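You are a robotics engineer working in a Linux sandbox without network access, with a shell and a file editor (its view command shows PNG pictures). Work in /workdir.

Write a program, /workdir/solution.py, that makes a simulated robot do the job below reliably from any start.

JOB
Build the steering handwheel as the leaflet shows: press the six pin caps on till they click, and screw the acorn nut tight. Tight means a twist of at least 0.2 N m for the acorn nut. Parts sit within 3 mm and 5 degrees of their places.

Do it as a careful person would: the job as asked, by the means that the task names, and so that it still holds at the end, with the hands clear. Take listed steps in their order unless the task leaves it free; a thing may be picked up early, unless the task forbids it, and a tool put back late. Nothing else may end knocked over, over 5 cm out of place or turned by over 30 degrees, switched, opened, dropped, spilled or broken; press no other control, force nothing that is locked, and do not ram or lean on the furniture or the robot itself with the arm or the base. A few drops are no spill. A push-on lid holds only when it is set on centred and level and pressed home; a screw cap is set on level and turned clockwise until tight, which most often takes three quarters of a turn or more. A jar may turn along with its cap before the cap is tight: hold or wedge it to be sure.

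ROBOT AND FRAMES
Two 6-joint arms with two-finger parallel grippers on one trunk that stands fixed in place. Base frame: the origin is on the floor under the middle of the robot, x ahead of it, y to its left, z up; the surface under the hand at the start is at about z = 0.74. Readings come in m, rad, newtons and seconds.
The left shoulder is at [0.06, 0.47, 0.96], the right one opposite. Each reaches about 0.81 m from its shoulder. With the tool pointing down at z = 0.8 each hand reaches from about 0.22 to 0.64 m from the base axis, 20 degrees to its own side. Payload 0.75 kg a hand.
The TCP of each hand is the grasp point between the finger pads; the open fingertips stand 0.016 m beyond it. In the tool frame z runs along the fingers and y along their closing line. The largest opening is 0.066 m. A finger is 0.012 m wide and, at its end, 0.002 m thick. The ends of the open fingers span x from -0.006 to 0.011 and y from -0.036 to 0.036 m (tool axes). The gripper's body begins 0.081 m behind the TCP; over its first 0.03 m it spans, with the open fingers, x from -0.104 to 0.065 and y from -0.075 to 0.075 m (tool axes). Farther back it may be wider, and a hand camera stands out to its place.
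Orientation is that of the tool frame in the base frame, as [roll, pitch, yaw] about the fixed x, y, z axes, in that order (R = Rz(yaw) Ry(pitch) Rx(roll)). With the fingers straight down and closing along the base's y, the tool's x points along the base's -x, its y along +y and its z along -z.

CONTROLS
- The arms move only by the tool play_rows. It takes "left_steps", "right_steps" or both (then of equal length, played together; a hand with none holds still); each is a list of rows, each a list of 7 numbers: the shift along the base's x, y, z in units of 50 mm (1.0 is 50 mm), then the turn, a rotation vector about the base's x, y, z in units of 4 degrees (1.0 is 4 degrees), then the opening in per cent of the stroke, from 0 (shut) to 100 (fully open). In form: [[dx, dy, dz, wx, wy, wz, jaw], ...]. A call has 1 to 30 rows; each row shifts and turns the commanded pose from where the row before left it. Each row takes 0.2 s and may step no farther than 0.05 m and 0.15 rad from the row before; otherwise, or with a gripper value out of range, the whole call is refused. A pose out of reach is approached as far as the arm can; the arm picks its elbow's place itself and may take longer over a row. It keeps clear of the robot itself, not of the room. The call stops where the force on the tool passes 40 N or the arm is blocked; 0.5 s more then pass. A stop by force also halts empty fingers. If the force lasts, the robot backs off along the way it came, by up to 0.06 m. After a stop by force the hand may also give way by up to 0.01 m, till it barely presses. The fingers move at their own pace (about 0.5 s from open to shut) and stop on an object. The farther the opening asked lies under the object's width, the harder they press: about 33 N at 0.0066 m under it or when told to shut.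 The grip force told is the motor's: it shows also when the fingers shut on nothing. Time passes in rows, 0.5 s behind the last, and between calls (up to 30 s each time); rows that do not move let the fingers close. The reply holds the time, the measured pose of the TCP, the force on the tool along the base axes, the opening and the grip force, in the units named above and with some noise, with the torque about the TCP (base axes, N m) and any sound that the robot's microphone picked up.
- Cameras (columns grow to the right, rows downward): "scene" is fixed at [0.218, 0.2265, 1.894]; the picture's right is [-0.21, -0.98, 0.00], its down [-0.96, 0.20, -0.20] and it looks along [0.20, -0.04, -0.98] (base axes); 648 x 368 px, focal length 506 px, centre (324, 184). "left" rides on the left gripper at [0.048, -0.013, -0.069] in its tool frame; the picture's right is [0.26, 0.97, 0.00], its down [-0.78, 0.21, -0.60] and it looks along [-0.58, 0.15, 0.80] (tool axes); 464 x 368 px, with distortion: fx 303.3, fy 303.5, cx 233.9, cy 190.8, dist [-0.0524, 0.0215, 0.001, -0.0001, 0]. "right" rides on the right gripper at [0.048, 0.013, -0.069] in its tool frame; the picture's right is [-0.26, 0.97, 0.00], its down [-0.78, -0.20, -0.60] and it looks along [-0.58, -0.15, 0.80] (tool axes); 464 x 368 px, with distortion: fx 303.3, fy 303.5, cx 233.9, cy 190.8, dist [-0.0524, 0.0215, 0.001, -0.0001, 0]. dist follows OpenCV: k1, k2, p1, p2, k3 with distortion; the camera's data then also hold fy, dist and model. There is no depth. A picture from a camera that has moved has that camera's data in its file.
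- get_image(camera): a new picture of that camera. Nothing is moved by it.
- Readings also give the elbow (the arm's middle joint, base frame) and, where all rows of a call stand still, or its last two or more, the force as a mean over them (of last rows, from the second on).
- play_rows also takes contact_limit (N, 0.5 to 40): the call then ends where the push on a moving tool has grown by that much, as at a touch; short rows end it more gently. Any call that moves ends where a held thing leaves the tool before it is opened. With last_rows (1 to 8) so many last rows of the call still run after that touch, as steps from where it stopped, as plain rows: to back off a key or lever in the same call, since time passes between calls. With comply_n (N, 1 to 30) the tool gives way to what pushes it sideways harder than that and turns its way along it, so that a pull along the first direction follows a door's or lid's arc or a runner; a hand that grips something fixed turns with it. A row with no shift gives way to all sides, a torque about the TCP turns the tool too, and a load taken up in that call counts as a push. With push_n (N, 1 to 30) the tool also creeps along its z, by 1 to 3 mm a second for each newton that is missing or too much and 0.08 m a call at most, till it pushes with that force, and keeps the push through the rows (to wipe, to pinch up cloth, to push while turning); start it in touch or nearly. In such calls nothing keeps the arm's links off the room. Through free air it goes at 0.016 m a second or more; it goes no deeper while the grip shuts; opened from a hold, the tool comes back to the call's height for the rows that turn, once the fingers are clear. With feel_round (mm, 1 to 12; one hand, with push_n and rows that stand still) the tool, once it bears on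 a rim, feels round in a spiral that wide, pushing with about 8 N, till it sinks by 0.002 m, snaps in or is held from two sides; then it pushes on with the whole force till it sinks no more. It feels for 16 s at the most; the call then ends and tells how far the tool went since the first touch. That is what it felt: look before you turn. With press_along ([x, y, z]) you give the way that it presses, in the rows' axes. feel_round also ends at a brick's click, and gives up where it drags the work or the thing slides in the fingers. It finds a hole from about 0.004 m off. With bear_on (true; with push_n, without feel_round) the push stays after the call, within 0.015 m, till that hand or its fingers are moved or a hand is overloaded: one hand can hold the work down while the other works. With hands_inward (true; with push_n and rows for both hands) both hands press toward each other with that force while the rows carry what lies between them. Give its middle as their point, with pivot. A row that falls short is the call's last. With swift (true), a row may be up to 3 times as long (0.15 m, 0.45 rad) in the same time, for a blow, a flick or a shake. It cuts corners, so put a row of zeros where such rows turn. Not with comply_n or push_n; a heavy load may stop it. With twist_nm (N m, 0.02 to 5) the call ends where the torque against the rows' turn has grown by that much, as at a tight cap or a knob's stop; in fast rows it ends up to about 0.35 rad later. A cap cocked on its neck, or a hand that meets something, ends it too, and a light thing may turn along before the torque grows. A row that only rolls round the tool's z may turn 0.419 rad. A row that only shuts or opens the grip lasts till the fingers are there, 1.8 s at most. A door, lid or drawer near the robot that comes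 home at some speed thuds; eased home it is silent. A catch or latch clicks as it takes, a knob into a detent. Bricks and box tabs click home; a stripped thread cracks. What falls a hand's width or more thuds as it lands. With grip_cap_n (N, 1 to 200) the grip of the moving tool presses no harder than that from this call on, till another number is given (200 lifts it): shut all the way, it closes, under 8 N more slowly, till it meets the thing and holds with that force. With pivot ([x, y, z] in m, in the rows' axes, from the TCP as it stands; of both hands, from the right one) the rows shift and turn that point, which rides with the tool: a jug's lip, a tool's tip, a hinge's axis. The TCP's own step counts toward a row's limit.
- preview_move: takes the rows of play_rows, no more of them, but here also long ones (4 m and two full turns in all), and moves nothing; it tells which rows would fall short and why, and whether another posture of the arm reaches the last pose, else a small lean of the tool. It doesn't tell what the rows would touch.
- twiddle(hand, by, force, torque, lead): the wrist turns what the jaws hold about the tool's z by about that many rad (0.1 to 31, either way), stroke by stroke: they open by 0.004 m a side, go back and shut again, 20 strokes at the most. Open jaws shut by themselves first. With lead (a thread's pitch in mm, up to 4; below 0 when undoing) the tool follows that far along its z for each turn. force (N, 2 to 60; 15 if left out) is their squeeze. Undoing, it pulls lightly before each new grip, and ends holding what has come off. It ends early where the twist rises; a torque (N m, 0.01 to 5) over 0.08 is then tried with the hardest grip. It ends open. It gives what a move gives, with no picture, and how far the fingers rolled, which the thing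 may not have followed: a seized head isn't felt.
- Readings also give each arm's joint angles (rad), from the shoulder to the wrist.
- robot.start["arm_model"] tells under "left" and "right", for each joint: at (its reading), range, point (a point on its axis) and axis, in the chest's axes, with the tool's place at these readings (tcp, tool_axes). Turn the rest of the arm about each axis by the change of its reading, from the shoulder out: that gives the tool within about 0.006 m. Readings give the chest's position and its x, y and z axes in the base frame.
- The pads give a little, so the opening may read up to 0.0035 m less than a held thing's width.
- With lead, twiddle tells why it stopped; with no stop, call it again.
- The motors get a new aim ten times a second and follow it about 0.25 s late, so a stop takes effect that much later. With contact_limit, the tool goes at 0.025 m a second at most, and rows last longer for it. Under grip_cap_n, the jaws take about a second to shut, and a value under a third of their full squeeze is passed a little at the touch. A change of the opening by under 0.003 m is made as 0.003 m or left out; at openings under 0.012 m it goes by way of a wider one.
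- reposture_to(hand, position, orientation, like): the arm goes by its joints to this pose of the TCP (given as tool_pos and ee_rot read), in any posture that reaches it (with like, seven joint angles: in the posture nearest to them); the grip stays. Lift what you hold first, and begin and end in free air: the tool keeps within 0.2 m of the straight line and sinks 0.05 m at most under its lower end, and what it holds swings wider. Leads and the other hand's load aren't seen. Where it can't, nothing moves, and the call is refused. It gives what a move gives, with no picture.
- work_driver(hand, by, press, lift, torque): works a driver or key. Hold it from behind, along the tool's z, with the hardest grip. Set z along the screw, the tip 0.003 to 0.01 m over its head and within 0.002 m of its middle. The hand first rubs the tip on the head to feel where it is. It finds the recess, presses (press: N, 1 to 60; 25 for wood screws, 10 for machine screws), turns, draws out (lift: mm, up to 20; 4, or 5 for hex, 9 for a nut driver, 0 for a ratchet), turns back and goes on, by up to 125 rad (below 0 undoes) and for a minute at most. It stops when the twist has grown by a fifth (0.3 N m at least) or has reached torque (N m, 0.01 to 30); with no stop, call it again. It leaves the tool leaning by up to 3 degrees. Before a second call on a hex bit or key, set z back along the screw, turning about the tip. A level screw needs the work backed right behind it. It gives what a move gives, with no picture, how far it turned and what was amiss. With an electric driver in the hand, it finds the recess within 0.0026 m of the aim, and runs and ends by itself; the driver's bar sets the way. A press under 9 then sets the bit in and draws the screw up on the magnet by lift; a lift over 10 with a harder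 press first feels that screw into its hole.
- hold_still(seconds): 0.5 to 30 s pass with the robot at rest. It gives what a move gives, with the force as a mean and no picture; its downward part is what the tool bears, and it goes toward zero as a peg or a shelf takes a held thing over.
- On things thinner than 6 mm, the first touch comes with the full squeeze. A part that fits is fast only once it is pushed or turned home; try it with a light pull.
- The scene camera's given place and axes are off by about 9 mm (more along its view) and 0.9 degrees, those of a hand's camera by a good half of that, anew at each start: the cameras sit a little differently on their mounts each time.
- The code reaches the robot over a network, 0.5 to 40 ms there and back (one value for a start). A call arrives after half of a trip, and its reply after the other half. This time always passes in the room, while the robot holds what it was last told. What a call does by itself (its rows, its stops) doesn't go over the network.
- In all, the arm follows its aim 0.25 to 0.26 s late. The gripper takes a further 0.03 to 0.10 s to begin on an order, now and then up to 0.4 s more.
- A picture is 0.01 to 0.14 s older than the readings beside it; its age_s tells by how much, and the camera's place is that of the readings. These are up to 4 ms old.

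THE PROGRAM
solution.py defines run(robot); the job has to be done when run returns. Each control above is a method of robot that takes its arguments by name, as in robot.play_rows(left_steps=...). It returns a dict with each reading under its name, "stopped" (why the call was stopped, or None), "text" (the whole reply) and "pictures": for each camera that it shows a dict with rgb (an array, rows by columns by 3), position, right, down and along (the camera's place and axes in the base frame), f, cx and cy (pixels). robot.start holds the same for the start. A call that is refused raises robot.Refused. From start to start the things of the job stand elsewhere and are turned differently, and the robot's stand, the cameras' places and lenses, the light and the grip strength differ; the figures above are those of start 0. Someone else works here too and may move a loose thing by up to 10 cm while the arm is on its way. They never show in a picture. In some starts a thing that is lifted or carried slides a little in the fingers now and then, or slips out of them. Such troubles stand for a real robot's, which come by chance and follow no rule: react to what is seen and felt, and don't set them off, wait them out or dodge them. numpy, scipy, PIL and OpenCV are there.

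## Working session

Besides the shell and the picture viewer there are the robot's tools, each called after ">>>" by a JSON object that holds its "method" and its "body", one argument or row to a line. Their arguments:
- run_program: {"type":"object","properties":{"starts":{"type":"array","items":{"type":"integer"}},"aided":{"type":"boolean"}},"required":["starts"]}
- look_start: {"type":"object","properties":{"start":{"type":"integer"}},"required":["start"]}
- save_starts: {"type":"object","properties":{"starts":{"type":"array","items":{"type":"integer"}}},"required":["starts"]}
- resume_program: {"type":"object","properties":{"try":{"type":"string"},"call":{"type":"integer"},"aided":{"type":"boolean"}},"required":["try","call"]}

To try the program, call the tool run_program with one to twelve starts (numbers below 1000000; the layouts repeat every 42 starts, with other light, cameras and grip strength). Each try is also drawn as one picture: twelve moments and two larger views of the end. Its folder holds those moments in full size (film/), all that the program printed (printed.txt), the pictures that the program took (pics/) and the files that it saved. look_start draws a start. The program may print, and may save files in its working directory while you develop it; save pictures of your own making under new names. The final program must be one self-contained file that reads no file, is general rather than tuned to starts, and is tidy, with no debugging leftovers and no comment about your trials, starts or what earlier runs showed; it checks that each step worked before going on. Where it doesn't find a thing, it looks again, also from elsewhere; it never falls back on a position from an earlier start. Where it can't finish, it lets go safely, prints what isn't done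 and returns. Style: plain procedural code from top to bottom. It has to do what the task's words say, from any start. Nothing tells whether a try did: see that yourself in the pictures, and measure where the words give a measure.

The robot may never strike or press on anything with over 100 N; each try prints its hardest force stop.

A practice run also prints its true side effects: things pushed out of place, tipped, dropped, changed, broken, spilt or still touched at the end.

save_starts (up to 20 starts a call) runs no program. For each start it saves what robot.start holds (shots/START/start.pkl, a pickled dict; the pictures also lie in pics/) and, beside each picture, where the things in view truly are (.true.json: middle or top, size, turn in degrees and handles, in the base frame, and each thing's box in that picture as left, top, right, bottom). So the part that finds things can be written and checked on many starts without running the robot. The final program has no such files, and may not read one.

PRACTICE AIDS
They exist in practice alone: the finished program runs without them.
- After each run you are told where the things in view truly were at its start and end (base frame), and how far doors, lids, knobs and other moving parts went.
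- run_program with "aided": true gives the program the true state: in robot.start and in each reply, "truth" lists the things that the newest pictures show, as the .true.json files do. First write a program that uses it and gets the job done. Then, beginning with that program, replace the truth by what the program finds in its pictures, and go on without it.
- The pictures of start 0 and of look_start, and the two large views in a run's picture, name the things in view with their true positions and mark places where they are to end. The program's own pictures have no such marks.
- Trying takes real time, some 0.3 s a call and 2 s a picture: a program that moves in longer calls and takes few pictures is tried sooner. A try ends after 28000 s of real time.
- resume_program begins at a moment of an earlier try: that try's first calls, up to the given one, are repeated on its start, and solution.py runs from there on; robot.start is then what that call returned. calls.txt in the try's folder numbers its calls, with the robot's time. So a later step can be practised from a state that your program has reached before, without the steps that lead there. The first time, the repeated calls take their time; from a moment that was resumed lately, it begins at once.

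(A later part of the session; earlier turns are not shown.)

```bash
cd /workdir; cat dev/src/3*.py dev/src/4*.py dev/src/50*.py
```

```text
# ---------------------------------------------------------------- shapes of the parts
# An outline is an array of edge points: position, direction, and shade. The shade is 1 or -1
# where it is known that the edge's right or left side, seen from above, is the brighter.

def line(start, end, count):
    start, along = np.array(start, float), np.subtract(end, start)
    points = start + (np.arange(count)[:, None] + 0.5) / count * along
    return np.c_[points, np.tile(along / np.linalg.norm(along), (count, 1)), np.zeros(count)]


def arc(radius, z, count, span=(0, 2 * np.pi), x=0.0, shade=0):
    cos, sin = heading(span[0] + (np.arange(count) + 0.5) / count * (span[1] - span[0]))
    ones = np.ones(count)
    return np.c_[x + radius * cos, radius * sin, z * ones, -sin, cos, 0 * ones, shade * ones]


def placed_edges(matrix, edges):
    return np.c_[placed(matrix, edges[:, :3]), edges[:, 3:6] @ matrix[:3, :3].T, edges[:, 6]]


def sixfold(edges):
    return np.vstack([placed_edges(level(yaw=k * SIXTH), np.vstack(edges)) for k in range(6)])


def block(ends, count):
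    half, edges = SPOKE_SIDE / 2, []
    for z in (0, SPOKE_SIDE):
        edges += [line([ends[0], y, z], [ends[1], y, z], count) for y in (-half, half)]
        edges += [line([x, -half, z], [x, half, z], 6) for x in ends]
    return edges + [line([x, y, 0], [x, y, SPOKE_SIDE], 5) for x in ends for y in (-half, half)]


def turned(profile, eye, count, at=np.eye(4)):
    """The two sides, seen from eye, of a body turned about z. Profile rows are (z, radius)."""
    profile, eye = np.array(profile), placed(inverse(at), eye)
    steps = np.diff(profile, axis=0)
    lengths = np.r_[0, np.cumsum(np.hypot(*steps.T))]
    spots = (np.arange(count) + 0.5) / count * lengths[-1]
    z, radius = (np.interp(spots, lengths, column) for column in profile.T)
    slope = (steps[:, 1] / steps[:, 0])[np.searchsorted(lengths, spots) - 1]
    cosine = (radius - slope * (z - eye[2])) / np.hypot(*eye[:2])
    sides = []
    for sign in (-1, 1):
        cos, sin = heading(bearing(eye) + sign * np.arccos(np.clip(cosine, -1, 1)))
        points = np.c_[radius * cos, radius * sin, z]
        along = np.cross(np.c_[cos, sin, -slope], points - eye)
        along /= np.linalg.norm(along, axis=1)[:, None]
        sides.append(np.c_[points, along, np.zeros(count)][np.abs(cosine) < 1])
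    return placed_edges(at, np.vstack(sides))


def dome(radius, base, top):
    return [(base + (top - base) * np.sin(a), radius * np.cos(a)) for a in np.linspace(0, np.pi / 2, 24)]


def rounded(profile, eye, count):
    """The curved parts of the outline, seen from eye, of a convex body turned about z."""
    z, radius = np.array(profile).T
    sight = ([0, 0, z.mean()] - eye) / np.linalg.norm([0, 0, z.mean()] - eye)
    side = np.r_[heading(bearing(sight) + np.pi / 2), 0]
    normals = heading((np.arange(count) + 0.5) * 2 * np.pi / count).T @ [side, np.cross(sight, side)]
    flat = np.hypot(normals[:, :1], normals[:, 1:2])
    outermost = np.argmax(flat * radius + normals[:, 2:] * z, axis=1)
    points = np.c_[normals[:, :2] / flat * radius[outermost, None], z[outermost]]
    return np.c_[points, np.cross(normals, sight), np.zeros(count)]


def inside_turned(profile, z, radius):
    return radius < np.interp(z, *np.array(profile).T, left=0, right=0) - 0.0003


def folded(points):
    """Radius, and x, |y| and z within the nearest of six sectors."""
    radius = np.hypot(points[:, 0], points[:, 1])
    x, y = radius * heading(wrapped(bearing(points.T), SIXTH))
    return radius, x, np.abs(y), points[:, 2]


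def frame_sector():
    edges = [arc(BOSS_RADIUS, RIM_TOP, 5, (0, SIXTH))]
    for radius, count in ((RIM_IN, 20), (RIM_OUT, 24), (HUB_RADIUS, 7)):
        cut = np.arcsin(SLOT_HALF / radius)
        edges += [arc(radius, RIM_TOP, count, (cut, SIXTH - cut)), arc(radius, SLOT_FLOOR, 4, (-cut, cut))]
    edges += [arc(radius, 0, 14, (0, SIXTH)) for radius in (RIM_IN, RIM_OUT)]
    inner, outer, hub = np.sqrt(np.square([RIM_IN, RIM_OUT, HUB_RADIUS]) - SLOT_HALF ** 2)
    for y in (-SLOT_HALF, SLOT_HALF):
        for z, count in ((RIM_TOP, 10), (SLOT_FLOOR, 5)):
            edges += [line([inner, y, z], [outer, y, z], count), line([BOSS_RADIUS, y, z], [hub, y, z], count - 2)]
        edges += [line([x, y, SLOT_FLOOR], [x, y, RIM_TOP], 5) for x in (inner, outer, hub)]
    return edges + [line([HUB_RADIUS, y, RIB_TOP], [RIM_IN, y, RIB_TOP], 12) for y in (-RIB_HALF, RIB_HALF)]


FRAME_EDGES = sixfold(frame_sector())
RING_EDGES = sixfold([arc(radius, z, 14, (0, SIXTH)) for radius in (RIM_IN + 0.0005, RIM_OUT - 0.0005)
                      for z in (0, RING_HEIGHT)]
                     + [arc(radius, RING_HEIGHT, 14, (0, SIXTH), shade=shade)
                        for stripe in STRIPES for radius, shade in zip(stripe, (1, -1))]
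                     + [arc(HOLE_RADIUS, RING_HEIGHT, 24, x=PIN_CIRCLE)])
SPOKE_EDGES = np.vstack(block(SPOKE_FOOT, 8) + block(SPOKE_BLOCK, 12) + [arc(HOLE_RADIUS, SPOKE_SIDE, 20)])
SPOKE_AXIS = twist([0, 0, SPOKE_SIDE / 2, 0, np.pi / 2, 0])
SPOKE_WAIST = np.array([(-66.8, 7), (-61, 8.4), (-55, 6.8), (-47, 8.5), (-40, 8.1), (-32, 6.5), (-25.5, 8.4),
                        (-19.5, 7.1)]) / 1000
SPOKE_HANDLE = np.array([(19.5, 7.1), (24, 8.4), (27, 6.3), (32, 5.9), (45, 7.8), (58, 8.8), (68, 8.3), (73, 6.2),
                         (76, 1)]) / 1000
PLATE_EDGES = np.vstack([arc(HUB_RADIUS, z, 60) for z in (0, PLATE_FLANGE)]
                        + [arc(BOSS_RADIUS, z, 30) for z in (PLATE_FLANGE, PLATE_HEIGHT)]
                        + [arc(PLATE_HOLE, PLATE_HEIGHT, 20)])
CAP_PROFILE = [(0, CAP_RADIUS), (CAP_WALL, CAP_RADIUS)] + dome(CAP_DOME, CAP_WALL, CAP_HEIGHT)[1:]
NUT_PROFILE = dome(NUT_DOME, NUT_WALL, NUT_HEIGHT)
NUT_EDGE = NUT_FLAT / np.sqrt(3)
NUT_EDGES = sixfold([line([NUT_FLAT, -NUT_EDGE, z], [NUT_FLAT, NUT_EDGE, z], 6) for z in (0, NUT_WALL)]
                    + [line([NUT_FLAT, NUT_EDGE, 0], [NUT_FLAT, NUT_EDGE, NUT_WALL], 6)])


def post(radius, foot, top, eye, at):
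    sides = turned([(foot, radius), (top - 0.002, radius)], eye, 12, at)
    return np.vstack([sides, placed_edges(at, arc(radius - 0.001, top, 10))])


def outline(kind, eye):
    """All edges of a part, in its own frame, for a camera at eye."""
    if kind == "frame":
        pins = [post(PIN_RADIUS, SLOT_FLOOR + 0.004, PIN_TOP, eye, level(*PIN_CIRCLE * heading(k * SIXTH)))
                for k in range(6)]
        return np.vstack([FRAME_EDGES, post(STUD_RADIUS, RIM_TOP + 0.002, STUD_TOP, eye, np.eye(4))] + pins)
    if kind == "spoke":
        return np.vstack([SPOKE_EDGES] + [turned(side, eye, 20, SPOKE_AXIS) for side in (SPOKE_WAIST, SPOKE_HANDLE)])
    if kind == "plate":
        return np.vstack([PLATE_EDGES, turned([(PLATE_FLANGE, BOSS_RADIUS), (PLATE_HEIGHT, BOSS_RADIUS)], eye, 5)])
    if kind == "cap":
        near = bearing(eye) + np.array([-1.1, 1.1])
        rims = [arc(CAP_RADIUS, CAP_WALL, 20, near), arc(CAP_RADIUS, 0, 20, near), arc(PIN_RADIUS, 0, 12)]
        return np.vstack([rounded(CAP_PROFILE, eye, 48), turned(CAP_PROFILE[:2], eye, 6)] + rims[:3 if eye[2] < 0 else 1])
    if kind == "nut":
        return np.vstack([NUT_EDGES, rounded(NUT_PROFILE, eye, 40)])
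    return RING_EDGES


def inside(kind, points):
    """Which points, in a part's own frame, lie inside it."""
    if kind == "spoke":
        x, y, z = points[:, 0], np.abs(points[:, 1]), np.abs(points[:, 2] - SPOKE_SIDE / 2)
        square = ((x > SPOKE_FOOT[0]) & (x < SPOKE_FOOT[1])) | (np.abs(x) < SPOKE_BLOCK[1])
        return np.where(square, np.maximum(y, z) < SPOKE_SIDE / 2,
                        inside_turned(np.vstack([SPOKE_WAIST, SPOKE_HANDLE]), x, np.hypot(y, z)))
    radius, x, y, z = folded(points)
    rim = (radius > RIM_IN) & (radius < RIM_OUT)
    if kind == "frame":
        slotted = (rim | (radius < HUB_RADIUS)) & (z < np.where(y > SLOT_HALF, RIM_TOP, SLOT_FLOOR))
        pins = (np.hypot(x - PIN_CIRCLE, y) < PIN_RADIUS - 0.0002) & (z < PIN_TOP)
        middle = z < np.where(radius < STUD_RADIUS - 0.0002, STUD_TOP, RIM_TOP)
        return slotted | pins | (middle & (radius < BOSS_RADIUS)) | ((radius < RIM_IN) & (y < RIB_HALF) & (z < RIB_TOP))
    if kind == "plate":
        return (radius < HUB_RADIUS) & (z < np.where(radius < BOSS_RADIUS - 0.0002, PLATE_HEIGHT, PLATE_FLANGE))
    if kind == "cap":
        return inside_turned(CAP_PROFILE, z, radius)
    if kind == "nut":
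        return np.where(z < NUT_WALL, x < NUT_FLAT, inside_turned(NUT_PROFILE, z, radius))
    return rim & (z < RING_HEIGHT)


# Half length, half width and height of a box round each part.
BOUNDS = {"frame": (RIM_OUT, RIM_OUT, STUD_TOP), "ring": (RIM_OUT, RIM_OUT, RING_HEIGHT),
          "spoke": (-SPOKE_FOOT[0], SPOKE_SIDE / 2, SPOKE_SIDE), "plate": (HUB_RADIUS, HUB_RADIUS, PLATE_HEIGHT),
          "cap": (CAP_RADIUS, CAP_RADIUS, CAP_HEIGHT), "nut": (2 * NUT_EDGE, 2 * NUT_EDGE, NUT_HEIGHT)}


# How a part lies that has fallen over, in a level frame under it.
FALLEN = {"spoke": level(0, SPOKE_SIDE / 2, SPOKE_SIDE / 2) @ twist([0, 0, 0, np.pi / 2, 0, 0]),
          "cap": twist([-CAP_HEIGHT / 2, 0, CAP_RADIUS, 0, np.pi / 2, 0]),
          "nut": twist([-NUT_HEIGHT / 2, 0, NUT_FLAT, 0, np.pi / 2, 0])}


def body_pose(thing):
    return thing["pose"] @ FALLEN[thing["kind"]] if thing.get("fallen") else thing["pose"]


def within(things, points, shaped=True):
    """Which points of the room lie inside one of these things, or else in the box round one."""
    hit = np.zeros(points.shape[:-1], bool)
    for thing in things:
        local = placed(inverse(body_pose(thing)), points)
        near = (np.abs(local) < BOUNDS[thing["kind"]]).all(-1) & (local[..., 2] > 0)
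        hit[near] |= inside(thing["kind"], local[near]) if shaped else True
    return hit


def footprint(thing):
    """Discs, as x, y and radius, that cover a thing seen from above."""
    length, radius, height = BOUNDS[thing["kind"]]
    middles = np.array([[0, 0, height / 2]])
    if thing["kind"] == "spoke":
        middles, radius = middles + np.linspace(0.008 - length, SPOKE_END - 0.008, 11)[:, None] * [1, 0, 0], 0.011
    return np.c_[placed(thing["pose"], middles)[:, :2], np.full(len(middles), radius)]


def distance_to(discs, points):
    """How far points lie outside the nearest of these discs."""
    return (np.linalg.norm(points[..., None, :2] - discs[:, :2], axis=-1) - discs[:, 2]).min(-1)


def apart(discs, others):
    return (distance_to(discs, others) - others[:, 2]).min()


# A finger in the tool frame, y counted from its pad: the blade and the bulge at its root.
FINGER_BLADE = np.array([[8.9, 0, 14.8], [-1.3, 0, 14.2], [8.9, 1.5, 14.8], [-1.3, 1.5, 14.2],
                         [30, 4.5, -50], [22.5, 29, -50], [-24, 6, -50], [-24, 29, -50]]) / 1000
FINGER_ROOT = np.array([[30, 5, -50], [37, 6, -59], [30, 34, -50], [36, 34, -59], [0, 6, -60], [0, 60, -56]]) / 1000
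FINGER_EDGES = np.vstack([line([0.0093, 0.0007, 0.0131], [0.0162, 0.0149, -0.02], 20),
                          line([-0.0019, 0.0001, 0.0119], [-0.0167, 0.00425, -0.03], 20),
                          line([0.0074, 0.00017, 0.01476], [-0.0002, -0.00006, 0.01419], 10)])


def both_fingers(points, width):
    """Points of a finger, moved to each of the two fingers at this opening."""
    shifted = points + np.eye(points.shape[1])[1] * width / 2
    return shifted, shifted * [1, -1, 1, 1, -1, 1, 1][:points.shape[1]]


# ---------------------------------------------------------------- fitting outlines to pictures

# Turns red, green and blue into brightness and two strengthened colour differences.
VIVID = np.array([[0.3, 1.5, 0], [0.4, -1.5, 1.5], [0.3, 0, -1.5]], np.float32)


def camera_pose(picture):
    return pose(nearest_rotation([picture["right"], picture["down"], picture["along"]]), picture["position"])


def project(view, points):
    """The pixels of points given in the camera's frame."""
    lens = view["lens"]
    return points[..., :2] / np.maximum(points[..., 2:], 0.003) * lens[[0, 1], [0, 1]] + lens[:2, 2]


def look(job, hand):
    """Takes a picture with a hand's camera and returns it as a view."""
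    arm, picture = job[hand], job["robot"].get_image(camera=hand)["pictures"][hand]
    lens = np.array([[picture["f"], 0, picture["cx"]], [0, picture.get("fy", picture["f"]), picture["cy"]], [0, 0, 1]])
    rgb = cv2.undistort(picture["rgb"], lens, np.array(picture.get("dist", np.zeros(5)), float))
    # Both readings are a little noisy; their mean tells where the robot takes the camera to sit.
    arm["pictures"] += 1
    given = inverse(forward(arm, arm["angles"])[0]) @ camera_pose(picture)
    arm["given_mount"] = displaced(arm["given_mount"], gap(given, arm["given_mount"]) / arm["pictures"])
    angles = joint_angles(arm, camera_pose(picture) @ inverse(arm["given_mount"]), arm["angles"])
    view = {"hand": hand, "lens": lens, "angles": (angles + arm["angles"]) / 2, "width": arm["width"],
            "image": cv2.GaussianBlur(rgb.astype(np.float32), (0, 0), 0.7)}
    return located(job, view)


def located(job, view):
    """Gives a view its camera's pose and the mask of what the fingers leave open."""
    arm = job[view["hand"]]
    view["tool"] = forward(arm, view["angles"] + arm["bias"])[0]
    view["pose"] = view["tool"] @ arm["mount"]
    hidden = np.zeros(view["image"].shape[:2], np.uint8)
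    for corners in both_fingers(FINGER_BLADE, view["width"]) + both_fingers(FINGER_ROOT, view["width"]):
        pixels = project(view, placed(inverse(arm["mount"]), corners))
        cv2.fillConvexPoly(hidden, cv2.convexHull(np.round(pixels).astype(np.int32)), 1)
    hidden[[0, -1]], hidden[:, [0, -1]] = 1, 1
    view["open"] = 1 - cv2.dilate(hidden, np.ones((7, 7)))
    return view


def sample(image, pixels, mode=cv2.INTER_LINEAR):
    """The image at a two-dimensional array of pixels; zero outside it."""
    pixels = np.clip(pixels, -10, 2000).astype(np.float32)
    return cv2.remap(image, pixels[..., 0], pixels[..., 1], mode)


def in_sight(view, points, things):
    """Which points of the room the view shows, not hidden by the fingers or these things."""
    seen = placed(inverse(view["pose"]), points)
    shown = (seen[:, 2] > 0.02) & (sample(view["open"], project(view, seen)[None], cv2.INTER_NEAREST)[0] > 0)
    rays = view["pose"][:3, 3] - points[shown]
    steps = np.r_[np.arange(0.001, 0.012, 0.001), np.arange(0.012, 0.11, 0.0025)]
    trail = points[shown, None] + steps[:, None] * (rays / np.linalg.norm(rays, axis=1)[:, None])[:, None]
    shown[shown] = ~within(things, trail).any(1)
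    return shown


def visible_edges(view, group, others=()):
    """The edges that the view shows of a group of things, in the frame of its first."""
    eye = view["pose"][:3, 3]
    edges = np.vstack([placed_edges(body_pose(thing), outline(thing["kind"], placed(inverse(body_pose(thing)), eye)))
                       for thing in group])
    edges = edges[in_sight(view, edges[:, :3], list(group) + list(others))]
    return placed_edges(inverse(group[0]["pose"]), edges)


def edge_pixels(view, seen, edges):
    """The pixels of edge points and the normals there, for a pose in the camera's frame."""
    pixels = project(view, placed(seen, edges[:, :3]))
    along = project(view, placed(seen, edges[:, :3] + 1e-4 * edges[:, 3:6])) - pixels
    return pixels, np.c_[-along[:, 1], along[:, 0]] / (np.linalg.norm(along, axis=1)[:, None] + 1e-12)


def find_edges(view, pixels, normals, shades, reach):
    """How far along each normal the likeliest edge lies, and its contrast."""
    offsets = np.arange(-reach - 1, reach + 1.01, 0.5)
    across = pixels[:, None] + offsets[:, None] * normals[:, None]
    sideways = 1.5 * np.c_[-normals[:, 1], normals[:, 0]][:, None]
    profile = sum(sample(view["image"], across + k * sideways) for k in (-1, 0, 1)) / 3
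    change = profile[:, 2:] - profile[:, :-2]
    contrast = np.linalg.norm(change, axis=2)
    peaks = (contrast[:, 1:-1] >= contrast[:, :-2]) & (contrast[:, 1:-1] > contrast[:, 2:])
    peaks &= change[:, 1:-1, 1] * shades[:, None] >= 0
    peaks &= sample(view["open"], across[:, 2:-2], cv2.INTER_NEAREST) > 0
    score = peaks * np.sqrt(contrast[:, 1:-1]) * np.exp(-(offsets[2:-2] / reach) ** 2)
    rows, best = np.arange(len(pixels)), score.argmax(1) + 1
    before, peak, after = (contrast[rows, best + k] for k in (-1, 0, 1))
    offset = offsets[best + 1] + 0.25 * (before - after) / np.minimum(before - 2 * peak + after, -1e-6)
    return offset, np.where(score.max(1) > 0, peak, 0)


def refine(view, seen, edges, spread, step, reaches):
    """Moves edges onto the picture's, from a step off the expected pose and held to it by spread."""
    for reach in reaches:
        pixels, normals = edge_pixels(view, seen @ twist(step), edges)
        offset, contrast = find_edges(view, pixels, normals, edges[:, 6], reach)
        wanted = (pixels * normals).sum(1) + offset
        for _ in range(3):
            current = seen @ twist(step)
            points = placed(current, edges[:, :3])
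            error = (project(view, points) * normals).sum(1) - wanted
            pull = normals * view["lens"][0, 0] / points[:, 2:]
            pull = np.c_[pull, -(pull * points[:, :2]).sum(1) / points[:, 2]] @ current[:3, :3]
            jacobian = np.c_[pull, np.cross(edges[:, :3], pull)]
            weight = np.clip(contrast / 15 - 0.2, 0, 1) / (1 + (error / (0.25 * reach)) ** 2) ** 2
            weight /= (0.35 * reach) ** 2
            information = jacobian.T @ (jacobian * weight[:, None])
            step = step - np.linalg.solve(information + np.diag(spread ** -2),
                                          jacobian.T @ (weight * error) + step / spread ** 2)
    return step, information, (np.abs(error) < np.maximum(0.8, 0.12 / points[:, 2])) & (contrast > 4)


def edge_directions(view, blur):
    """The way that the picture's edges run, as doubled angles, about as long for faint as for strong ones."""
    if blur not in view:
        soft = cv2.GaussianBlur(view["image"], (0, 0), blur) @ VIVID
        right, down = (cv2.Sobel(soft, cv2.CV_32F, *order) for order in ((1, 0), (0, 1)))
        doubled = np.dstack([(right ** 2 - down ** 2).sum(2), 2 * (right * down).sum(2)])
        strength = np.linalg.norm(doubled, axis=2, keepdims=True)
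        view[blur] = doubled / (strength + 30) ** 0.85 * view["open"][..., None]
    return view[blur]


def likely_steps(view, seen, edges, spread, count):
    """A few unlike steps off the expected pose that lay the edges along edges of the picture."""
    edges, chance = edges[::len(edges) // 120 + 1], np.random.default_rng(0)
    steps = np.zeros((1, 6))
    for scale, blur in ((1.1, 2.0), (0.25, 1.0)):
        steps = np.vstack([steps, np.resize(steps, (1200, 6)) + chance.normal(size=(1200, 6)) * spread * scale])
        turns = Rotation.from_rotvec(steps[:, 3:]).as_matrix().transpose(0, 2, 1)
        pixels, ahead = (project(view, placed(seen, points @ turns + steps[:, None, :3]))
                         for points in (edges[:, :3], edges[:, :3] + 1e-4 * edges[:, 3:6]))
        doubled = heading(2 * bearing((ahead - pixels).T)).T
        score = -(sample(edge_directions(view, blur), pixels) * doubled).sum(2).mean(1)
        best = []
        for _ in range(count):
            best.append(score.argmax())
            score[np.linalg.norm(pixels - pixels[best[-1]], axis=2).mean(1) < 3] = -np.inf
        steps = steps[best]
    return list(steps)


def fit_edges(view, expected, edges, spread):
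    """Fits edges, given in the frame of an expected pose, which may be off by spread along its axes.

    Returns the pose, what the picture tells of it, and the number and share of matched points.
    """
    if len(edges) < 12:
        return {"pose": expected, "information": np.zeros((6, 6)), "matched": 0, "share": 0.0}
    seen, spread = inverse(view["pose"]) @ expected, np.maximum(spread, 1e-6)
    starts = [np.zeros(6)] + likely_steps(view, seen, edges, spread, 4)
    schedules = [(5, 4, 3, 2, 2)] + [(12, 10, 8, 6, 5, 4, 3, 2, 2)] * int(spread.max() > 0.02)
    results = [refine(view, seen, edges, spread, step, reaches) for step in starts for reaches in schedules]
    step, information, matched = max(results, key=lambda r: r[2].sum() - 0.5 * np.sum((r[0] / spread) ** 2))
    return {"pose": expected @ twist(step), "information": information,
            "matched": int(matched.sum()), "share": float(matched.mean())}


def fit(view, group, spread, others=()):
    """Fits a rigid group of things, then again with the edges that show at the pose found."""
    expected, spread = group[0]["pose"], np.array(spread, float)
    rough = fit_edges(view, expected, visible_edges(view, group, others), spread)
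    shift = rough["pose"] @ inverse(expected)
    edges = visible_edges(view, [{**thing, "pose": shift @ thing["pose"]} for thing in group], others)
    if min(len(edges), rough["matched"]) < 12:
        return {**rough, "matched": 0, "share": 0.0}
    step, information, matched = refine(view, inverse(view["pose"]) @ expected, edges, np.maximum(spread, 1e-6),
                                        untwist(inverse(expected) @ rough["pose"]), (4, 3, 2, 2))
    return {"pose": expected @ twist(step), "information": information,
            "matched": int(matched.sum()), "share": float(matched.mean())}


# ---------------------------------------------------------------- the table seen from above

CELL = 0.002


def grid(low, high, cell):
    return np.stack(np.meshgrid(*(np.arange(a, b, cell) for a, b in zip(low, high)), indexing="ij"), -1)


def patch(view):
    """The cells of the table round the middle of a view."""
    ray = view["pose"][:3, :3] @ [0, -0.2, 1]
    middle = view["pose"][:2, 3] + ray[:2] * (view["pose"][2, 3] - TABLE) / max(-ray[2], 0.5)
    return middle + grid((-0.3, -0.3), (0.3, 0.3), CELL)


def tints(view):
    """How coloured, how brassy and how bright each pixel is, next to the grey mat."""
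    if "tints" not in view:
        logs = np.log(view["image"] + 4)
        red, yellow, light = logs[..., 0] - logs[..., 1], logs[..., 1] - logs[..., 2], logs[..., 1]
        mat = (view["open"] > 0) & (light > np.percentile(light[view["open"] > 0], 40))
        mat &= red + yellow < np.percentile((red + yellow)[mat], 60)
        red, yellow, light = (plane - np.median(plane[mat]) for plane in (red, yellow, light))
        view["tints"] = np.dstack([np.clip((red + yellow - 0.15) / 0.2, 0, 1),
                                   np.clip((yellow - 1.6 * red - 0.05) / 0.15, 0, 1) * (red + yellow > 0.25),
                                   light]).astype(np.float32)
    return view["tints"]


def from_above(view, cells, height):
    """The view's tints laid on cells at a height over the table, and which of them it shows."""
    seen = placed(inverse(view["pose"]), np.dstack([cells, np.full(cells.shape[:2], TABLE + height)]))
    pixels = project(view, seen)
    steep = view["pose"][2, 3] - TABLE - height > 0.45 * np.linalg.norm(seen, axis=2)
    shown = sample(view["open"], pixels, cv2.INTER_NEAREST) * (steep & (seen[..., 2] > 0.02))
    return sample(tints(view), pixels), shown.astype(np.float32)


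def band(inner, outer):
    """A ring of cells."""
    size = int(outer / CELL) + 1
    radius = CELL * np.hypot(*np.mgrid[-size:size + 1, -size:size + 1])
    return ((radius >= inner) & (radius <= outer)).astype(np.float32)


def mean_over(plane, shown, stencil, least=0.5):
    """The mean under a stencil at each cell; NaN where too little of it is shown."""
    cover = cv2.filter2D(shown, -1, stencil, borderType=cv2.BORDER_CONSTANT)
    total = cv2.filter2D(plane * shown, -1, stencil, borderType=cv2.BORDER_CONSTANT)
    return np.where(cover > least * stencil.sum(), total / np.maximum(cover, 1e-6), np.nan)


def peaks(score, cells, least, spacing):
    """The indices, best first, at which a score peaks above least."""
    score, found = np.nan_to_num(score, nan=-1.0), []
    while score.max() > least and len(found) < 8:
        found.append(np.unravel_index(score.argmax(), score.shape))
        score[np.linalg.norm(cells - cells[found[-1]], axis=2) < spacing] = -1
    return found


def rim_score(planes, shown):
    """How much each cell looks like the middle of a wooden rim."""
    coloured = planes[..., 0]
    return (mean_over(coloured, shown, band(RIM_IN + 0.005, RIM_OUT - 0.005), 0.35)
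            - mean_over(coloured, shown, band(RIM_OUT + 0.006, RIM_OUT + 0.02), 0.25) / 2
            - mean_over(coloured, shown, band(0.05, RIM_IN - 0.008), 0.35) / 2)


def spot_frame(view):
    """The rough pose of the wheel frame, by its rim, brass hub and ribs; None if not in view."""
    cells = patch(view)
    planes, shown = from_above(view, cells, 0.018)
    hub = mean_over(planes[..., 1], shown, band(0, HUB_RADIUS - 0.005))
    found = peaks(rim_score(planes, shown) + np.minimum(hub, 0.6), cells, 0.8, 1.0)
    if not found:
        return None
    planes, shown = from_above(view, cells, RIB_TOP)
    offsets = cells - cells[found[0]]
    ribs = (planes[..., 0] + planes[..., 1]) * shown * (np.abs(np.linalg.norm(offsets, axis=2) - 0.066) < 0.014)
    return level(*cells[found[0]], TABLE, np.angle(np.sum(ribs * np.exp(6j * bearing(offsets.T).T))) / 6)
```

```bash
cd /workdir; cat dev/src/52*.py dev/src/55*.py dev/src/57*.py dev/src/6*.py
```

```text
# ---------------------------------------------------------------- room for the gripper

# Points of the gripper's body, of its mount, camera and wrist, in the tool frame.
GRIPPER = np.array([(x, y, -81) for x in (-30, 0, 32, 65) for y in range(-75, 76, 25)]
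                   + [(x, y, z) for x, z in ((-55, -81), (-80, -81), (-104, -81), (-135, -120), (35, -60), (62, -60),
                                             (-40, -200), (40, -200)) for y in (-30, 0, 30)]) / 1000
# Points of a finger's blade, y counted from its pad.
BLADE = np.array([(3.6 + side * (5.5 + 0.33 * back), thick * (1.5 + 0.43 * back), 15 - back)
                  for back in (0, 5, 10, 17, 25, 35, 45, 55) for side in (-1, -0.5, 0, 0.5, 1) for thick in (0, 1)]) / 1000
MARGIN = np.array([(0, 0, -1), (1, 0, -1), (-1, 0, -1), (0, 1, -1), (0, -1, -1)])
ACROSS = np.arange(-0.9, 0.9, 0.01)


def intrusion(job, points):
    """How far points reach into the room where the leaflets' stands may be."""
    heights = points[:, 2] - TABLE
    depths = points[:, 0] - np.interp(points[:, 1], ACROSS, job["back"]) - STAND_SLOPE * heights
    return np.max(depths[heights < STAND_HEIGHT], initial=0.0)


def gripper_points(tool, opening):
    return placed(tool, np.vstack(both_fingers(BLADE, opening))), placed(tool, GRIPPER)


def allowed(job, hand, tool):
    """Whether the arm reaches a pose in the open, clear of the robot and the stands."""
    return (min(tool[0, 3], wrist_of(tool)[0]) > NEAREST and reaches(job[hand], tool)
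            and intrusion(job, np.vstack(gripper_points(tool, STROKE))) == 0)


def awkwardness(job, hand, tool, opening, things):
    """A cost for a pose near these things: infinite if out of reach, high if it may touch something."""
    arm = job[hand]
    if min(tool[0, 3], wrist_of(tool)[0]) < NEAREST or not reaches(arm, tool):
        return np.inf
    fingers, body = gripper_points(tool, opening)
    things = [thing for thing in things if distance_to(footprint(thing), tool[:2, 3]) < 0.17]
    if body[:, 2].min() < TABLE + 0.012 or within(things, body[:, None] + 0.007 * MARGIN, False).any():
        return np.inf
    touches = [within(things, fingers[:, None] + margin * MARGIN).any() for margin in (0.001, 0.003, 0.006)]
    return (np.dot(touches, (3.0, 0.5, 0.1)) + 25 * intrusion(job, np.vstack([fingers, body]))
            + 20 * max(0.0, stretch(arm, tool) - 0.56) + 0.03 * abs(joint_angles(arm, tool)[5]))


def distance_from(job, hand, points):
    return np.linalg.norm(np.asarray(points)[..., :2] - job[hand]["shoulder"][:2], axis=-1)


def nearer_hand(job, point):
    return min(HANDS, key=lambda hand: distance_from(job, hand, point))


def viewpoint(target, distance, yaw, lean=0.0, roll=0.0):
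    """The tool pose from which the camera shows a point between the open fingertips."""
    axes = pointing(np.zeros(3), yaw, lean)[:3, :3] @ rotation([roll, 0, 0])
    return pose(axes, np.array(target) - axes @ ([0.048, 0, -0.069] + distance * np.array([-0.5, 0, 0.866])))


def look_at(job, hand, spot, distance, side=0):
    """Looks at a spot of the table as steeply as the arm can, from about a side. None if it cannot."""
    arm = job[hand]
    outward = bearing(spot[:2] - arm["shoulder"][:2])
    options = [(lean + 0.2 * abs(turn - side) + 1500 * extra, lean, turn, extra) for lean in range(-10, 36, 10)
               for turn in range(-135, 136, 45) for extra in (0, 0.04, 0.08, 0.14)]
    for _, lean, turn, extra in sorted(options):
        tool = viewpoint(np.r_[spot[:2], TABLE + 0.01], distance + extra, outward + turn * DEG, lean * DEG)
        if tip_of(tool)[2] > TABLE + 0.075 and allowed(job, hand, tool):
            arm["jaw"] = 0 if arm["held"] else STROKE
            travel(job, hand, tool, 0.085)
            return look(job, hand)
    return None


# ---------------------------------------------------------------- calibration

BIAS_SPREAD = np.array([1.5, 1.0, 1.2, 4.0, 2.5, 2.5]) * DEG
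MOUNT_SPREAD = np.array([0.005] * 3 + [0.5 * DEG] * 3)
MODEL_NOISE = np.array([0.0004] * 3 + [0.1 * DEG] * 3)
PLANAR = [0, 1, 5]


def whitener(information, noise):
    """Scales the errors of a fitted pose, which also has this noise of its own, to unit size."""
    covariance = np.linalg.inv(information / 4 + np.eye(6)) + np.diag(noise ** 2)
    return np.linalg.inv(np.linalg.cholesky(covariance))


def note_sighting(job, view, found, target):
    """Keeps a fitted pose of the fingers, or of the frame at the place with this number."""
    noise = MODEL_NOISE * (1, 1, 1, 3, 3, 3) if target == "fingers" else MODEL_NOISE
    job["sightings"].append({"hand": view["hand"], "angles": view["angles"], "target": target,
                             "seen": inverse(view["pose"]) @ found["pose"],
                             "scale": whitener(found["information"], noise)})


def sighting_error(job, sighting):
    """How far a sighting is from the calibration, and how that changes with its unknowns."""
    arm, first = job[sighting["hand"]], 12 * HANDS.index(sighting["hand"])
    tool, jacobian = forward(arm, sighting["angles"] + arm["bias"])
    camera = tool @ arm["mount"]
    found, slopes = camera @ sighting["seen"], np.zeros((6, 24 + 3 * len(job["places"])))
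    motions = [(first + 6, camera, np.kron(np.eye(2), camera[:3, :3]))]
    if sighting["target"] == "fingers":
        target = tool
    else:
        target = job["places"][sighting["target"]]
        slopes[PLANAR, 24 + 3 * sighting["target"] + np.arange(3)] = -1
        motions.append((first, tool, jacobian))
    for column, origin, motion in motions:
        shift = motion[:3] + np.cross(motion[3:].T, found[:3, 3] - origin[:3, 3]).T
        slopes[:, column:column + 6] = np.vstack([target[:3, :3].T @ shift, target[:3, :3].T @ motion[3:]])
    return sighting["scale"] @ untwist(inverse(target) @ found), sighting["scale"] @ slopes


def calibrate(job):
    """Fits the joints' bias, the cameras' mounts and the frame's places to all sightings."""
    places = job["places"]
    spread = np.r_[BIAS_SPREAD, MOUNT_SPREAD, BIAS_SPREAD, MOUNT_SPREAD, np.ones(3 * len(places))]
    for tolerance in (1e3, 1e3, 30, 8, 4, 4):
        known = [np.r_[job[hand]["bias"], untwist(inverse(job[hand]["given_mount"]) @ job[hand]["mount"])]
                 for hand in HANDS]
        matrix, vector = np.diag(spread ** -2), np.r_[known[0], known[1], np.zeros(3 * len(places))] / spread ** 2
        for sighting in job["sightings"]:
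            error, slopes = sighting_error(job, sighting)
            weight = 1 / (1 + error @ error / tolerance ** 2)
            matrix, vector = matrix + weight * slopes.T @ slopes, vector + weight * slopes.T @ error
        step = -np.linalg.solve(matrix, vector)
        for hand, own in zip(HANDS, step[:24].reshape(2, 12)):
            job[hand]["bias"] = job[hand]["bias"] + own[:6]
            job[hand]["mount"] = job[hand]["mount"] @ twist(own[6:])
        for number, (x, y, yaw) in enumerate(step[24:].reshape(-1, 3)):
            places[number] = places[number] @ level(x, y, 0, yaw)


def sight_fingers(job, view):
    """Fits the fingers' outline, which tells where the camera sits on the hand."""
    bare = {**view, "open": np.pad(np.ones_like(view["open"][4:-4, 4:-4]), 4)}
    edges = np.vstack(both_fingers(FINGER_EDGES, view["width"]))
    found = fit_edges(bare, view["tool"], edges, np.array([0.005] * 3 + [1.2 * DEG] * 3))
    if found["share"] > 0.6:
        note_sighting(job, view, found, "fingers")
        calibrate(job)
    return found["share"] > 0.6


def sight_frame(job, view, place):
    """Fits the frame, where it is expected or else where its colours show it, and calibrates."""
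    places, wide = job["places"], (0.005, 0.005, 0.008, 2.5 * DEG, 2.5 * DEG, 2.5 * DEG)
    for guess in places[-1:] + [spot_frame(view)]:
        if guess is None:
            continue
        if places:
            guess = guess @ level(yaw=SIXTH * round(wrapped(yaw_of(places[-1]) - yaw_of(guess)) / SIXTH))
        found = fit(view, [{"kind": "frame", "pose": guess}], wide)
        if found["share"] > 0.66 and found["matched"] > 250:
            if len(places) == place:
                places.append(level(*found["pose"][:2, 3], TABLE, yaw_of(found["pose"])))
            note_sighting(job, view, found, place)
            calibrate(job)
            return True
    return False


def varied_viewpoints(job, hand, count):
    """Views of the frame in postures as unlike each other as the arm can reach."""
    arm, chance = job[hand], np.random.default_rng(len(job["sightings"]))
    middle, options = job["places"][-1][:3, 3] + [0, 0, 0.02], []
    for _ in range(600):
        tool = viewpoint(middle + np.r_[chance.normal(size=2) * 0.02, 0], chance.uniform(0.17, 0.32),
                         chance.uniform(-np.pi, np.pi), chance.uniform(-18, 28) * DEG, chance.uniform(-15, 15) * DEG)
        if tip_of(tool)[2] > TABLE + 0.085 and allowed(job, hand, tool):
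            options.append((tool, joint_angles(arm, tool)))
    taken, chosen = [s["angles"] for s in job["sightings"] if s["hand"] == hand], []
    while options and len(chosen) < count:
        unlike = [min(np.linalg.norm((angles - old) * [2, 2, 2, 3, 2, 0.6]) for old in taken) for _, angles in options]
        chosen.append(options.pop(int(np.argmax(unlike))))
        taken.append(chosen[-1][1])
    return [tool for tool, _ in sorted(chosen, key=lambda option: option[1][5])]


def study_frame(job, hand, place, count):
    """Finds the frame and looks at it from several sides. Returns how many views showed it."""
    park(job, other(hand))
    spots = [(0.52, 0.0), (0.48, -0.15), (0.48, 0.15), (0.42, -0.3), (0.42, 0.3), (0.4, 0.0)]
    for spot in [old[:2, 3] for old in job["places"][-1:]] + spots:
        if look_from_afar(job, hand, np.array(spot), place):
            shown = 1
            for tool in varied_viewpoints(job, hand, count):
                travel(job, hand, tool, 0.09)
                shown += sight_frame(job, look(job, hand), place)
            return shown
    return 0


def look_from_afar(job, hand, spot, place):
    """Looks for the frame at a spot, and first for the fingers if they have not been seen yet."""
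    view = look_at(job, hand, spot, 0.34)
    if view and not any(s["hand"] == hand for s in job["sightings"]):
        seen = sight_fingers(job, view)
        for opening in (0.04, 0.053, STROKE):
            set_jaw(job, hand, opening)
            view = look(job, hand)
            seen = sight_fingers(job, view) or seen
        if not seen:
            return False
    return bool(view) and sight_frame(job, located(job, view), place)


def calibrate_arms(job, count):
    """Calibrates both arms by views of the bare frame, anew if it was moved meanwhile."""
    for _ in range(3):
        place = len(job["places"])
        shown = [study_frame(job, hand, place, count) for hand in HANDS[::-1]]
        errors = [np.linalg.norm(sighting_error(job, s)[0]) for s in job["sightings"] if s["target"] == place]
        if min(shown) >= 3 and sum(error > 12 for error in errors) < 2:
            job["frame"]["pose"] = job["places"][-1]
            return True
        job["sightings"] = [s for s in job["sightings"] if s["target"] != place]
        calibrate(job)
    return False


# ---------------------------------------------------------------- keeping track of things
# job["things"] lists the parts that lie loose or have a seat on the wheel; a held part is with its arm.

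ROUND = ("cap", "plate")
LEAST_MERIT = {"spoke": 0.66, "ring": 0.62, "cap": 0.66, "plate": 0.62, "nut": 0.52}
PADS = level(*TIP - [0, 0, 0.004])


def without(things, *left_out):
    return [thing for thing in things if not any(thing is member for member in left_out)]


def loose(job, kind=None):
    return [thing for thing in job["things"] if thing["seat"] is None and kind in (None, thing["kind"])]


def wheel_parts(job):
    """The frame and all that has been fitted to it."""
    fitted = without(job["things"], *loose(job))
    for thing in fitted:
        thing["pose"] = job["frame"]["pose"] @ thing["seat"]
    return [job["frame"]] + fitted


def everything(job):
    return wheel_parts(job) + loose(job)


def neighbours(job, group):
    """The other things that may hide a group from a camera."""
    near = [thing for thing in everything(job) if np.linalg.norm(gap(thing["pose"], group[0]["pose"])[:2]) < 0.27]
    return without(near + [job[hand]["held"] for hand in HANDS if job[hand]["held"]], *group)


def flattened(matrix, height):
    return level(*matrix[:2, 3], height, yaw_of(matrix))


def merit_of(found):
    return found["share"] * min(1.0, found["matched"] / 25)


def shows_hole(view, spoke):
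    points = placed(inverse(view["pose"]) @ spoke, np.array([(x, 0, SPOKE_SIDE) for x in (0, -0.01, 0.01)]))
    hole, *wood = sample(view["image"], project(view, points)[None])[0]
    return min(np.linalg.norm(hole - colour) / (np.linalg.norm(colour) + 1) for colour in wood) > 0.25


def fit_lying(job, view, thing, shift, turn):
    """Fits a part that lies on the table or its rest, within a shift and turn of where it is expected."""
    kind = thing["kind"]
    turn = 0 if kind in ROUND and not thing["fallen"] else min(turn, 3 * DEG) if kind == "spoke" else turn
    found = fit(view, [thing], (shift, shift, 0.001, 0.2 * DEG, 0.2 * DEG, turn), neighbours(job, [thing]))
    wrong_side = kind == "spoke" and shows_hole(view, found["pose"]) == thing["fallen"]
    return flattened(found["pose"], thing["pose"][2, 3]), merit_of(found) * (0.68 if wrong_side else 1)


def postures(thing):
    """A part at its place in each way that it may lie after a fall."""
    kind, turns = thing["kind"], [0] if thing["kind"] == "spoke" else np.arange(12) * 30 * DEG
    return [{**thing, "fallen": False}] + [{**thing, "fallen": True, "pose": thing["pose"] @ level(yaw=turn)}
                                           for turn in turns if kind in FALLEN]


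def track(job, view, thing, shift, turn):
    """Follows a lying part. Returns whether it is still about there."""
    found, merit = fit_lying(job, view, thing, shift, turn)
    if merit > LEAST_MERIT[thing["kind"]]:
        thing["pose"] = found
    return merit > LEAST_MERIT[thing["kind"]]


def fit_wheel(job, view, shift, turn):
    group = wheel_parts(job)
    found = fit(view, group, (shift, shift, 0.0007, 0.1 * DEG, 0.1 * DEG, turn), neighbours(job, group))
    return flattened(found["pose"], found["pose"][2, 3]), found["share"] * min(1.0, found["matched"] / 45)


def track_wheel(job, view, shift, turn):
    """Follows the wheel. Returns whether it is still about there."""
    frame, last = job["frame"], job["frame"]["pose"]
    frame["pose"], merit = fit_wheel(job, view, shift, turn)
    if merit < 0.68:
        again = fit_wheel(job, view, 0.005, 2.5 * DEG)
        frame["pose"], merit = again if again[1] > merit + 0.05 else (frame["pose"], merit)
    if merit < 0.55:
        frame["pose"] = last
    wheel_parts(job)
    return merit >= 0.55


def find_wheel(job):
    """Looks for the wheel where it was and round about. Returns whether it was found."""
    frame, last = job["frame"], flattened(job["frame"]["pose"], TABLE)
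    hand = nearer_hand(job, last[:3, 3])
    for hand, side in ((hand, 0), (other(hand), 0), (hand, 45), (hand, -45)):
        park(job, other(hand))
        view, fits = look_at(job, hand, last[:3, 3], 0.32, side), []
        spotted = spot_frame(view) if view else None
        turned_round = [] if spotted is None else [spotted @ level(yaw=k * SIXTH) for k in range(6)]
        for frame["pose"] in [last] + turned_round if view else []:
            found, merit = fit_wheel(job, view, 0.005, 2.5 * DEG)
            fits.append((merit - 0.01 * abs(wrapped(yaw_of(found) - yaw_of(last))), found))
        merit, frame["pose"] = max(fits + [(0.62, last)], key=lambda option: option[0])
        if merit > 0.62:
            return True
    return False


def held_pose(arm):
    return tool_pose(arm) @ arm["hold"]


def track_held(job, view, hand, shift, turn):
    """Follows the part in a hand, which may have slid along the pads or swung between them."""
    arm = job[hand]
    thing, tool = arm["held"], view["tool"] if view["hand"] == hand else tool_pose(arm)
    thing["pose"], pads = tool @ arm["hold"], tool @ PADS
    edges = placed_edges(inverse(pads) @ thing["pose"], visible_edges(view, [thing]))
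    found = fit_edges(view, pads, edges, np.array([shift, 0.0004, shift, 0.3 * DEG, turn, 0.3 * DEG]))
    if found["share"] > 0.5:
        thing["pose"] = found["pose"] @ inverse(pads) @ thing["pose"]
        arm["hold"] = inverse(tool) @ thing["pose"]
    return found["share"] > 0.5


# ---------------------------------------------------------------- finding the parts

COUNTS = {"ring": 1, "plate": 1, "spoke": 6, "cap": 6, "nut": 1}
AROUND = np.vstack([np.eye(3), -np.eye(3)])
BENCH = grid((0.1, -0.9), (0.8, 0.9), 0.004)


def bar(turn, along, across):
    """The cells of two strips, on both sides of a line with this direction."""
    offsets = CELL * np.moveaxis(np.mgrid[-52:53, -52:53], 0, -1)
    length, width = np.abs(offsets @ heading(turn)), np.abs(offsets @ heading(turn + np.pi / 2))
    return np.float32((length >= along[0]) & (length <= along[1]) & (width >= across[0]) & (width <= across[1]))


def ring_guesses(view, cells):
    for cell in peaks(rim_score(*from_above(view, cells, REST_HEIGHT + RING_HEIGHT)), cells, 0.45, 0.15):
        yield level(*cells[cell], TABLE + REST_HEIGHT)


def spoke_guesses(view, cells):
    planes, shown = from_above(view, cells, SPOKE_SIDE / 2)
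    turns = np.arange(0, 180, 6) * DEG
    scores = np.nan_to_num([mean_over(planes[..., 0], shown, bar(turn, (0, 0.08), (0, 0.007)), 0.7)
                            - mean_over(planes[..., 0], shown, bar(turn, (0, 0.08), (0.014, 0.02)), 0.4) / 2
                            - np.nan_to_num(mean_over(planes[..., 0], shown, bar(turn, (0.09, 0.1), (0, 0.007)), 0.2),
                                            nan=0.5) / 2 for turn in turns])
    for cell in peaks(scores.max(0), cells, 0.6, 0.028):
        for turn in turns[scores[(slice(None), *cell)].argmax()] + np.array([0, np.pi]):
            yield level(*cells[cell], TABLE, turn) @ level(-(SPOKE_FOOT[0] + SPOKE_END) / 2)


def blob_guesses(view, cells, kind):
    _, radius, height = BOUNDS[kind]
    planes, shown = from_above(view, cells, PLATE_FLANGE if kind == "plate" else height / 2)
    core, around = band(0, radius - 0.001), band(radius + 0.006, radius + 0.012)
    coloured, brassy, light = np.moveaxis(planes, -1, 0)
    if kind == "nut":
        speckle = np.abs(light - cv2.GaussianBlur(light, (0, 0), 2))
        score = (mean_over(speckle, shown, core, 0.9) / (mean_over(speckle, shown, around) + 0.015) / 4
                 - 2 * mean_over(coloured, shown, core, 0.9))
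    else:
        score = mean_over(coloured + brassy, shown, core, 0.7) / 2 - 0.7 * mean_over(coloured, shown, around)
    for cell in peaks(score, cells, 0.3, 2.5 * radius):
        yield level(*cells[cell], TABLE)


def overlaps(thing, things):
    """Whether one of these things is where a part is thought to lie. A small one may lie inside the wheel."""
    if thing["kind"] in ("cap", "nut"):
        return within(things, placed(thing["pose"], [0, 0, 0.005] + 0.004 * AROUND)).any()
    return any(apart(footprint(thing), footprint(old)) < -0.006 for old in things)


def spot_parts(job, view, kind):
    """What a view shows that may be a part of this kind and is not known yet."""
    cells, spotted = patch(view), []
    guesses = (ring_guesses(view, cells) if kind == "ring" else spoke_guesses(view, cells) if kind == "spoke"
               else blob_guesses(view, cells, kind))
    for guess in guesses:
        thing = {"kind": kind, "pose": guess, "seat": None, "fallen": False}
        if guess[0, 3] < job["places"][0][0, 3] + 0.3 and not overlaps(thing, everything(job)):
            options = postures(thing) if job["last seen"] is not None else [thing]
            for option in options:
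                option["pose"], option["merit"] = fit_lying(job, view, option, 0.004, 20 * DEG)
            best = max(options, key=lambda option: option["merit"])
            spotted += [best] * int(best["merit"] > 0.45)
    return spotted


def confirm(job, thing):
    """Whether close looks show a part about where it is thought to be; they also tell how it lies."""
    kind, hand = thing["kind"], nearer_hand(job, thing["pose"][:3, 3])
    options = [{**option, "merits": []} for option in postures(thing)]
    park(job, other(hand))
    for side in (0, 90, -90):
        view = look_at(job, hand, thing["pose"][:3, 3], 0.28 if kind == "ring" else 0.18, side)
        if not view:
            return False
        for option in options:
            option["pose"], merit = fit_lying(job, view, option, 0.006 if side == 0 else 0.0015, 20 * DEG)
            option["merits"] += [merit]
        options.sort(key=lambda option: -sum(option["merits"]))
        best, merits = options[0], options[0]["merits"]
        rival = max([sum(option["merits"]) for option in options if option["fallen"] != best["fallen"]], default=0)
        if max(merits) < 0.4:
            return False
        if max(merits) > LEAST_MERIT[kind] and (sum(merits) > rival + 0.12 or side < 0):
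            thing.update(pose=best["pose"], fallen=best["fallen"])
            return True
    return False


def missing(job):
    return [kind for kind, count in COUNTS.items() if sum(thing["kind"] == kind for thing in job["things"]) < count]


def scan(job, spots):
    """Looks at these spots of the table and takes the missing parts that show there into the list."""
    views = []
    for hand in HANDS:
        for spot in [spot for spot in spots if nearer_hand(job, spot) == hand]:
            park(job, other(hand))
            views.append(look_at(job, hand, spot, 0.28))
    views = [view for view in views if view]
    for kind in missing(job):
        spotted = [thing for view in views for thing in spot_parts(job, view, kind)]
        for thing in spotted:
            thing["support"] = sum(max(0.0, twin["merit"] - 0.4) for twin in spotted
                                   if np.linalg.norm(gap(twin["pose"], thing["pose"])[:2]) < 0.012)
        refuted = []
        for thing in sorted(spotted, key=lambda thing: -thing["support"] - 5 * thing["merit"]):
            if kind in missing(job) and not overlaps(thing, everything(job) + refuted):
                sure = thing["merit"] > 0.8 and thing["support"] > 0.75 and kind != "nut" and job["last seen"] is None
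                (job["things"] if sure or confirm(job, thing) else refuted).append(thing)
    return views


def lookouts(job, offset):
    """Spots all over the near part of the table, in the order of a walk to and fro."""
    x, y = job["places"][0][:2, 3] + offset
    rows = [row for row in x + np.array([-0.3, -0.18, -0.06, 0.06]) if row > 0.24]
    return [np.array([row, column]) for number, column in enumerate(y + np.arange(0.525, -0.53, -0.15))
            for row in rows[::1 - 2 * (number % 2)]]


def search(job, near):
    """Looks for missing parts, beginning near a point. Returns whether all are known."""
    spots = [np.array(near[:2])]
    for offset in ((0.06, 0.075), (0.0, 0.0)):
        spots += sorted(lookouts(job, offset), key=lambda spot: np.linalg.norm(spot - near[:2]))
    while missing(job) and spots:
        scan(job, spots[:3])
        del spots[:3]
    return not missing(job)


def measure_room(job, views):
    """Finds the table's near, right and left edges, and how far back it is clear of the stands."""
    votes = np.zeros(BENCH.shape[:2])
    for view in views:
        planes, shown = from_above(view, BENCH, 0.0)
        votes += shown * np.where((planes[..., 0] < 0.3) & (planes[..., 2] > -0.7), 1, -1)
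    discs = np.vstack([footprint(thing) for thing in everything(job)])
    low, high = (discs[:, :2] - discs[:, 2:]).min(0), (discs[:, :2] + discs[:, 2:]).max(0)
    table = (votes > 0) | ((BENCH > low) & (BENCH < high)).all(2)
    rows, columns = (np.flatnonzero((axis > a) & (axis < b))
                     for axis, a, b in zip((BENCH[:, 0, 0], BENCH[0, :, 1]), low, high))
    runs = (table[rows[0]::-1, columns].T, table[rows, columns[0]::-1], table[rows, columns[-1]:])
    widths = [0.004 * np.percentile(np.cumprod(run, axis=1).sum(1) - 1, 40) for run in runs]
    job["edges"] = low[0] - widths[0], low[1] - widths[1], high[1] + widths[2]
    for thing in everything(job):
        beside = 0.1 if thing["kind"] in ("spoke", "ring") else 0.03
        for x, y, radius in footprint(thing):
            aside = np.maximum(np.abs(ACROSS - y) - beside, 0)
            behind = x + 0.015 + np.sqrt(np.maximum(radius ** 2 - aside ** 2, 0))
            job["back"] = np.where(aside < radius, np.maximum(job["back"], behind), job["back"])


def survey(job):
    """Finds all parts and takes the measure of the table. Returns whether all were found."""
    views = scan(job, lookouts(job, (0.0, 0.0)))
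    if not search(job, job["frame"]["pose"][:2, 3]):
        return False
    job["rest"] = np.r_[loose(job, "ring")[0]["pose"][:2, 3], REST_RADIUS][None]
    measure_room(job, views)
    return True
```

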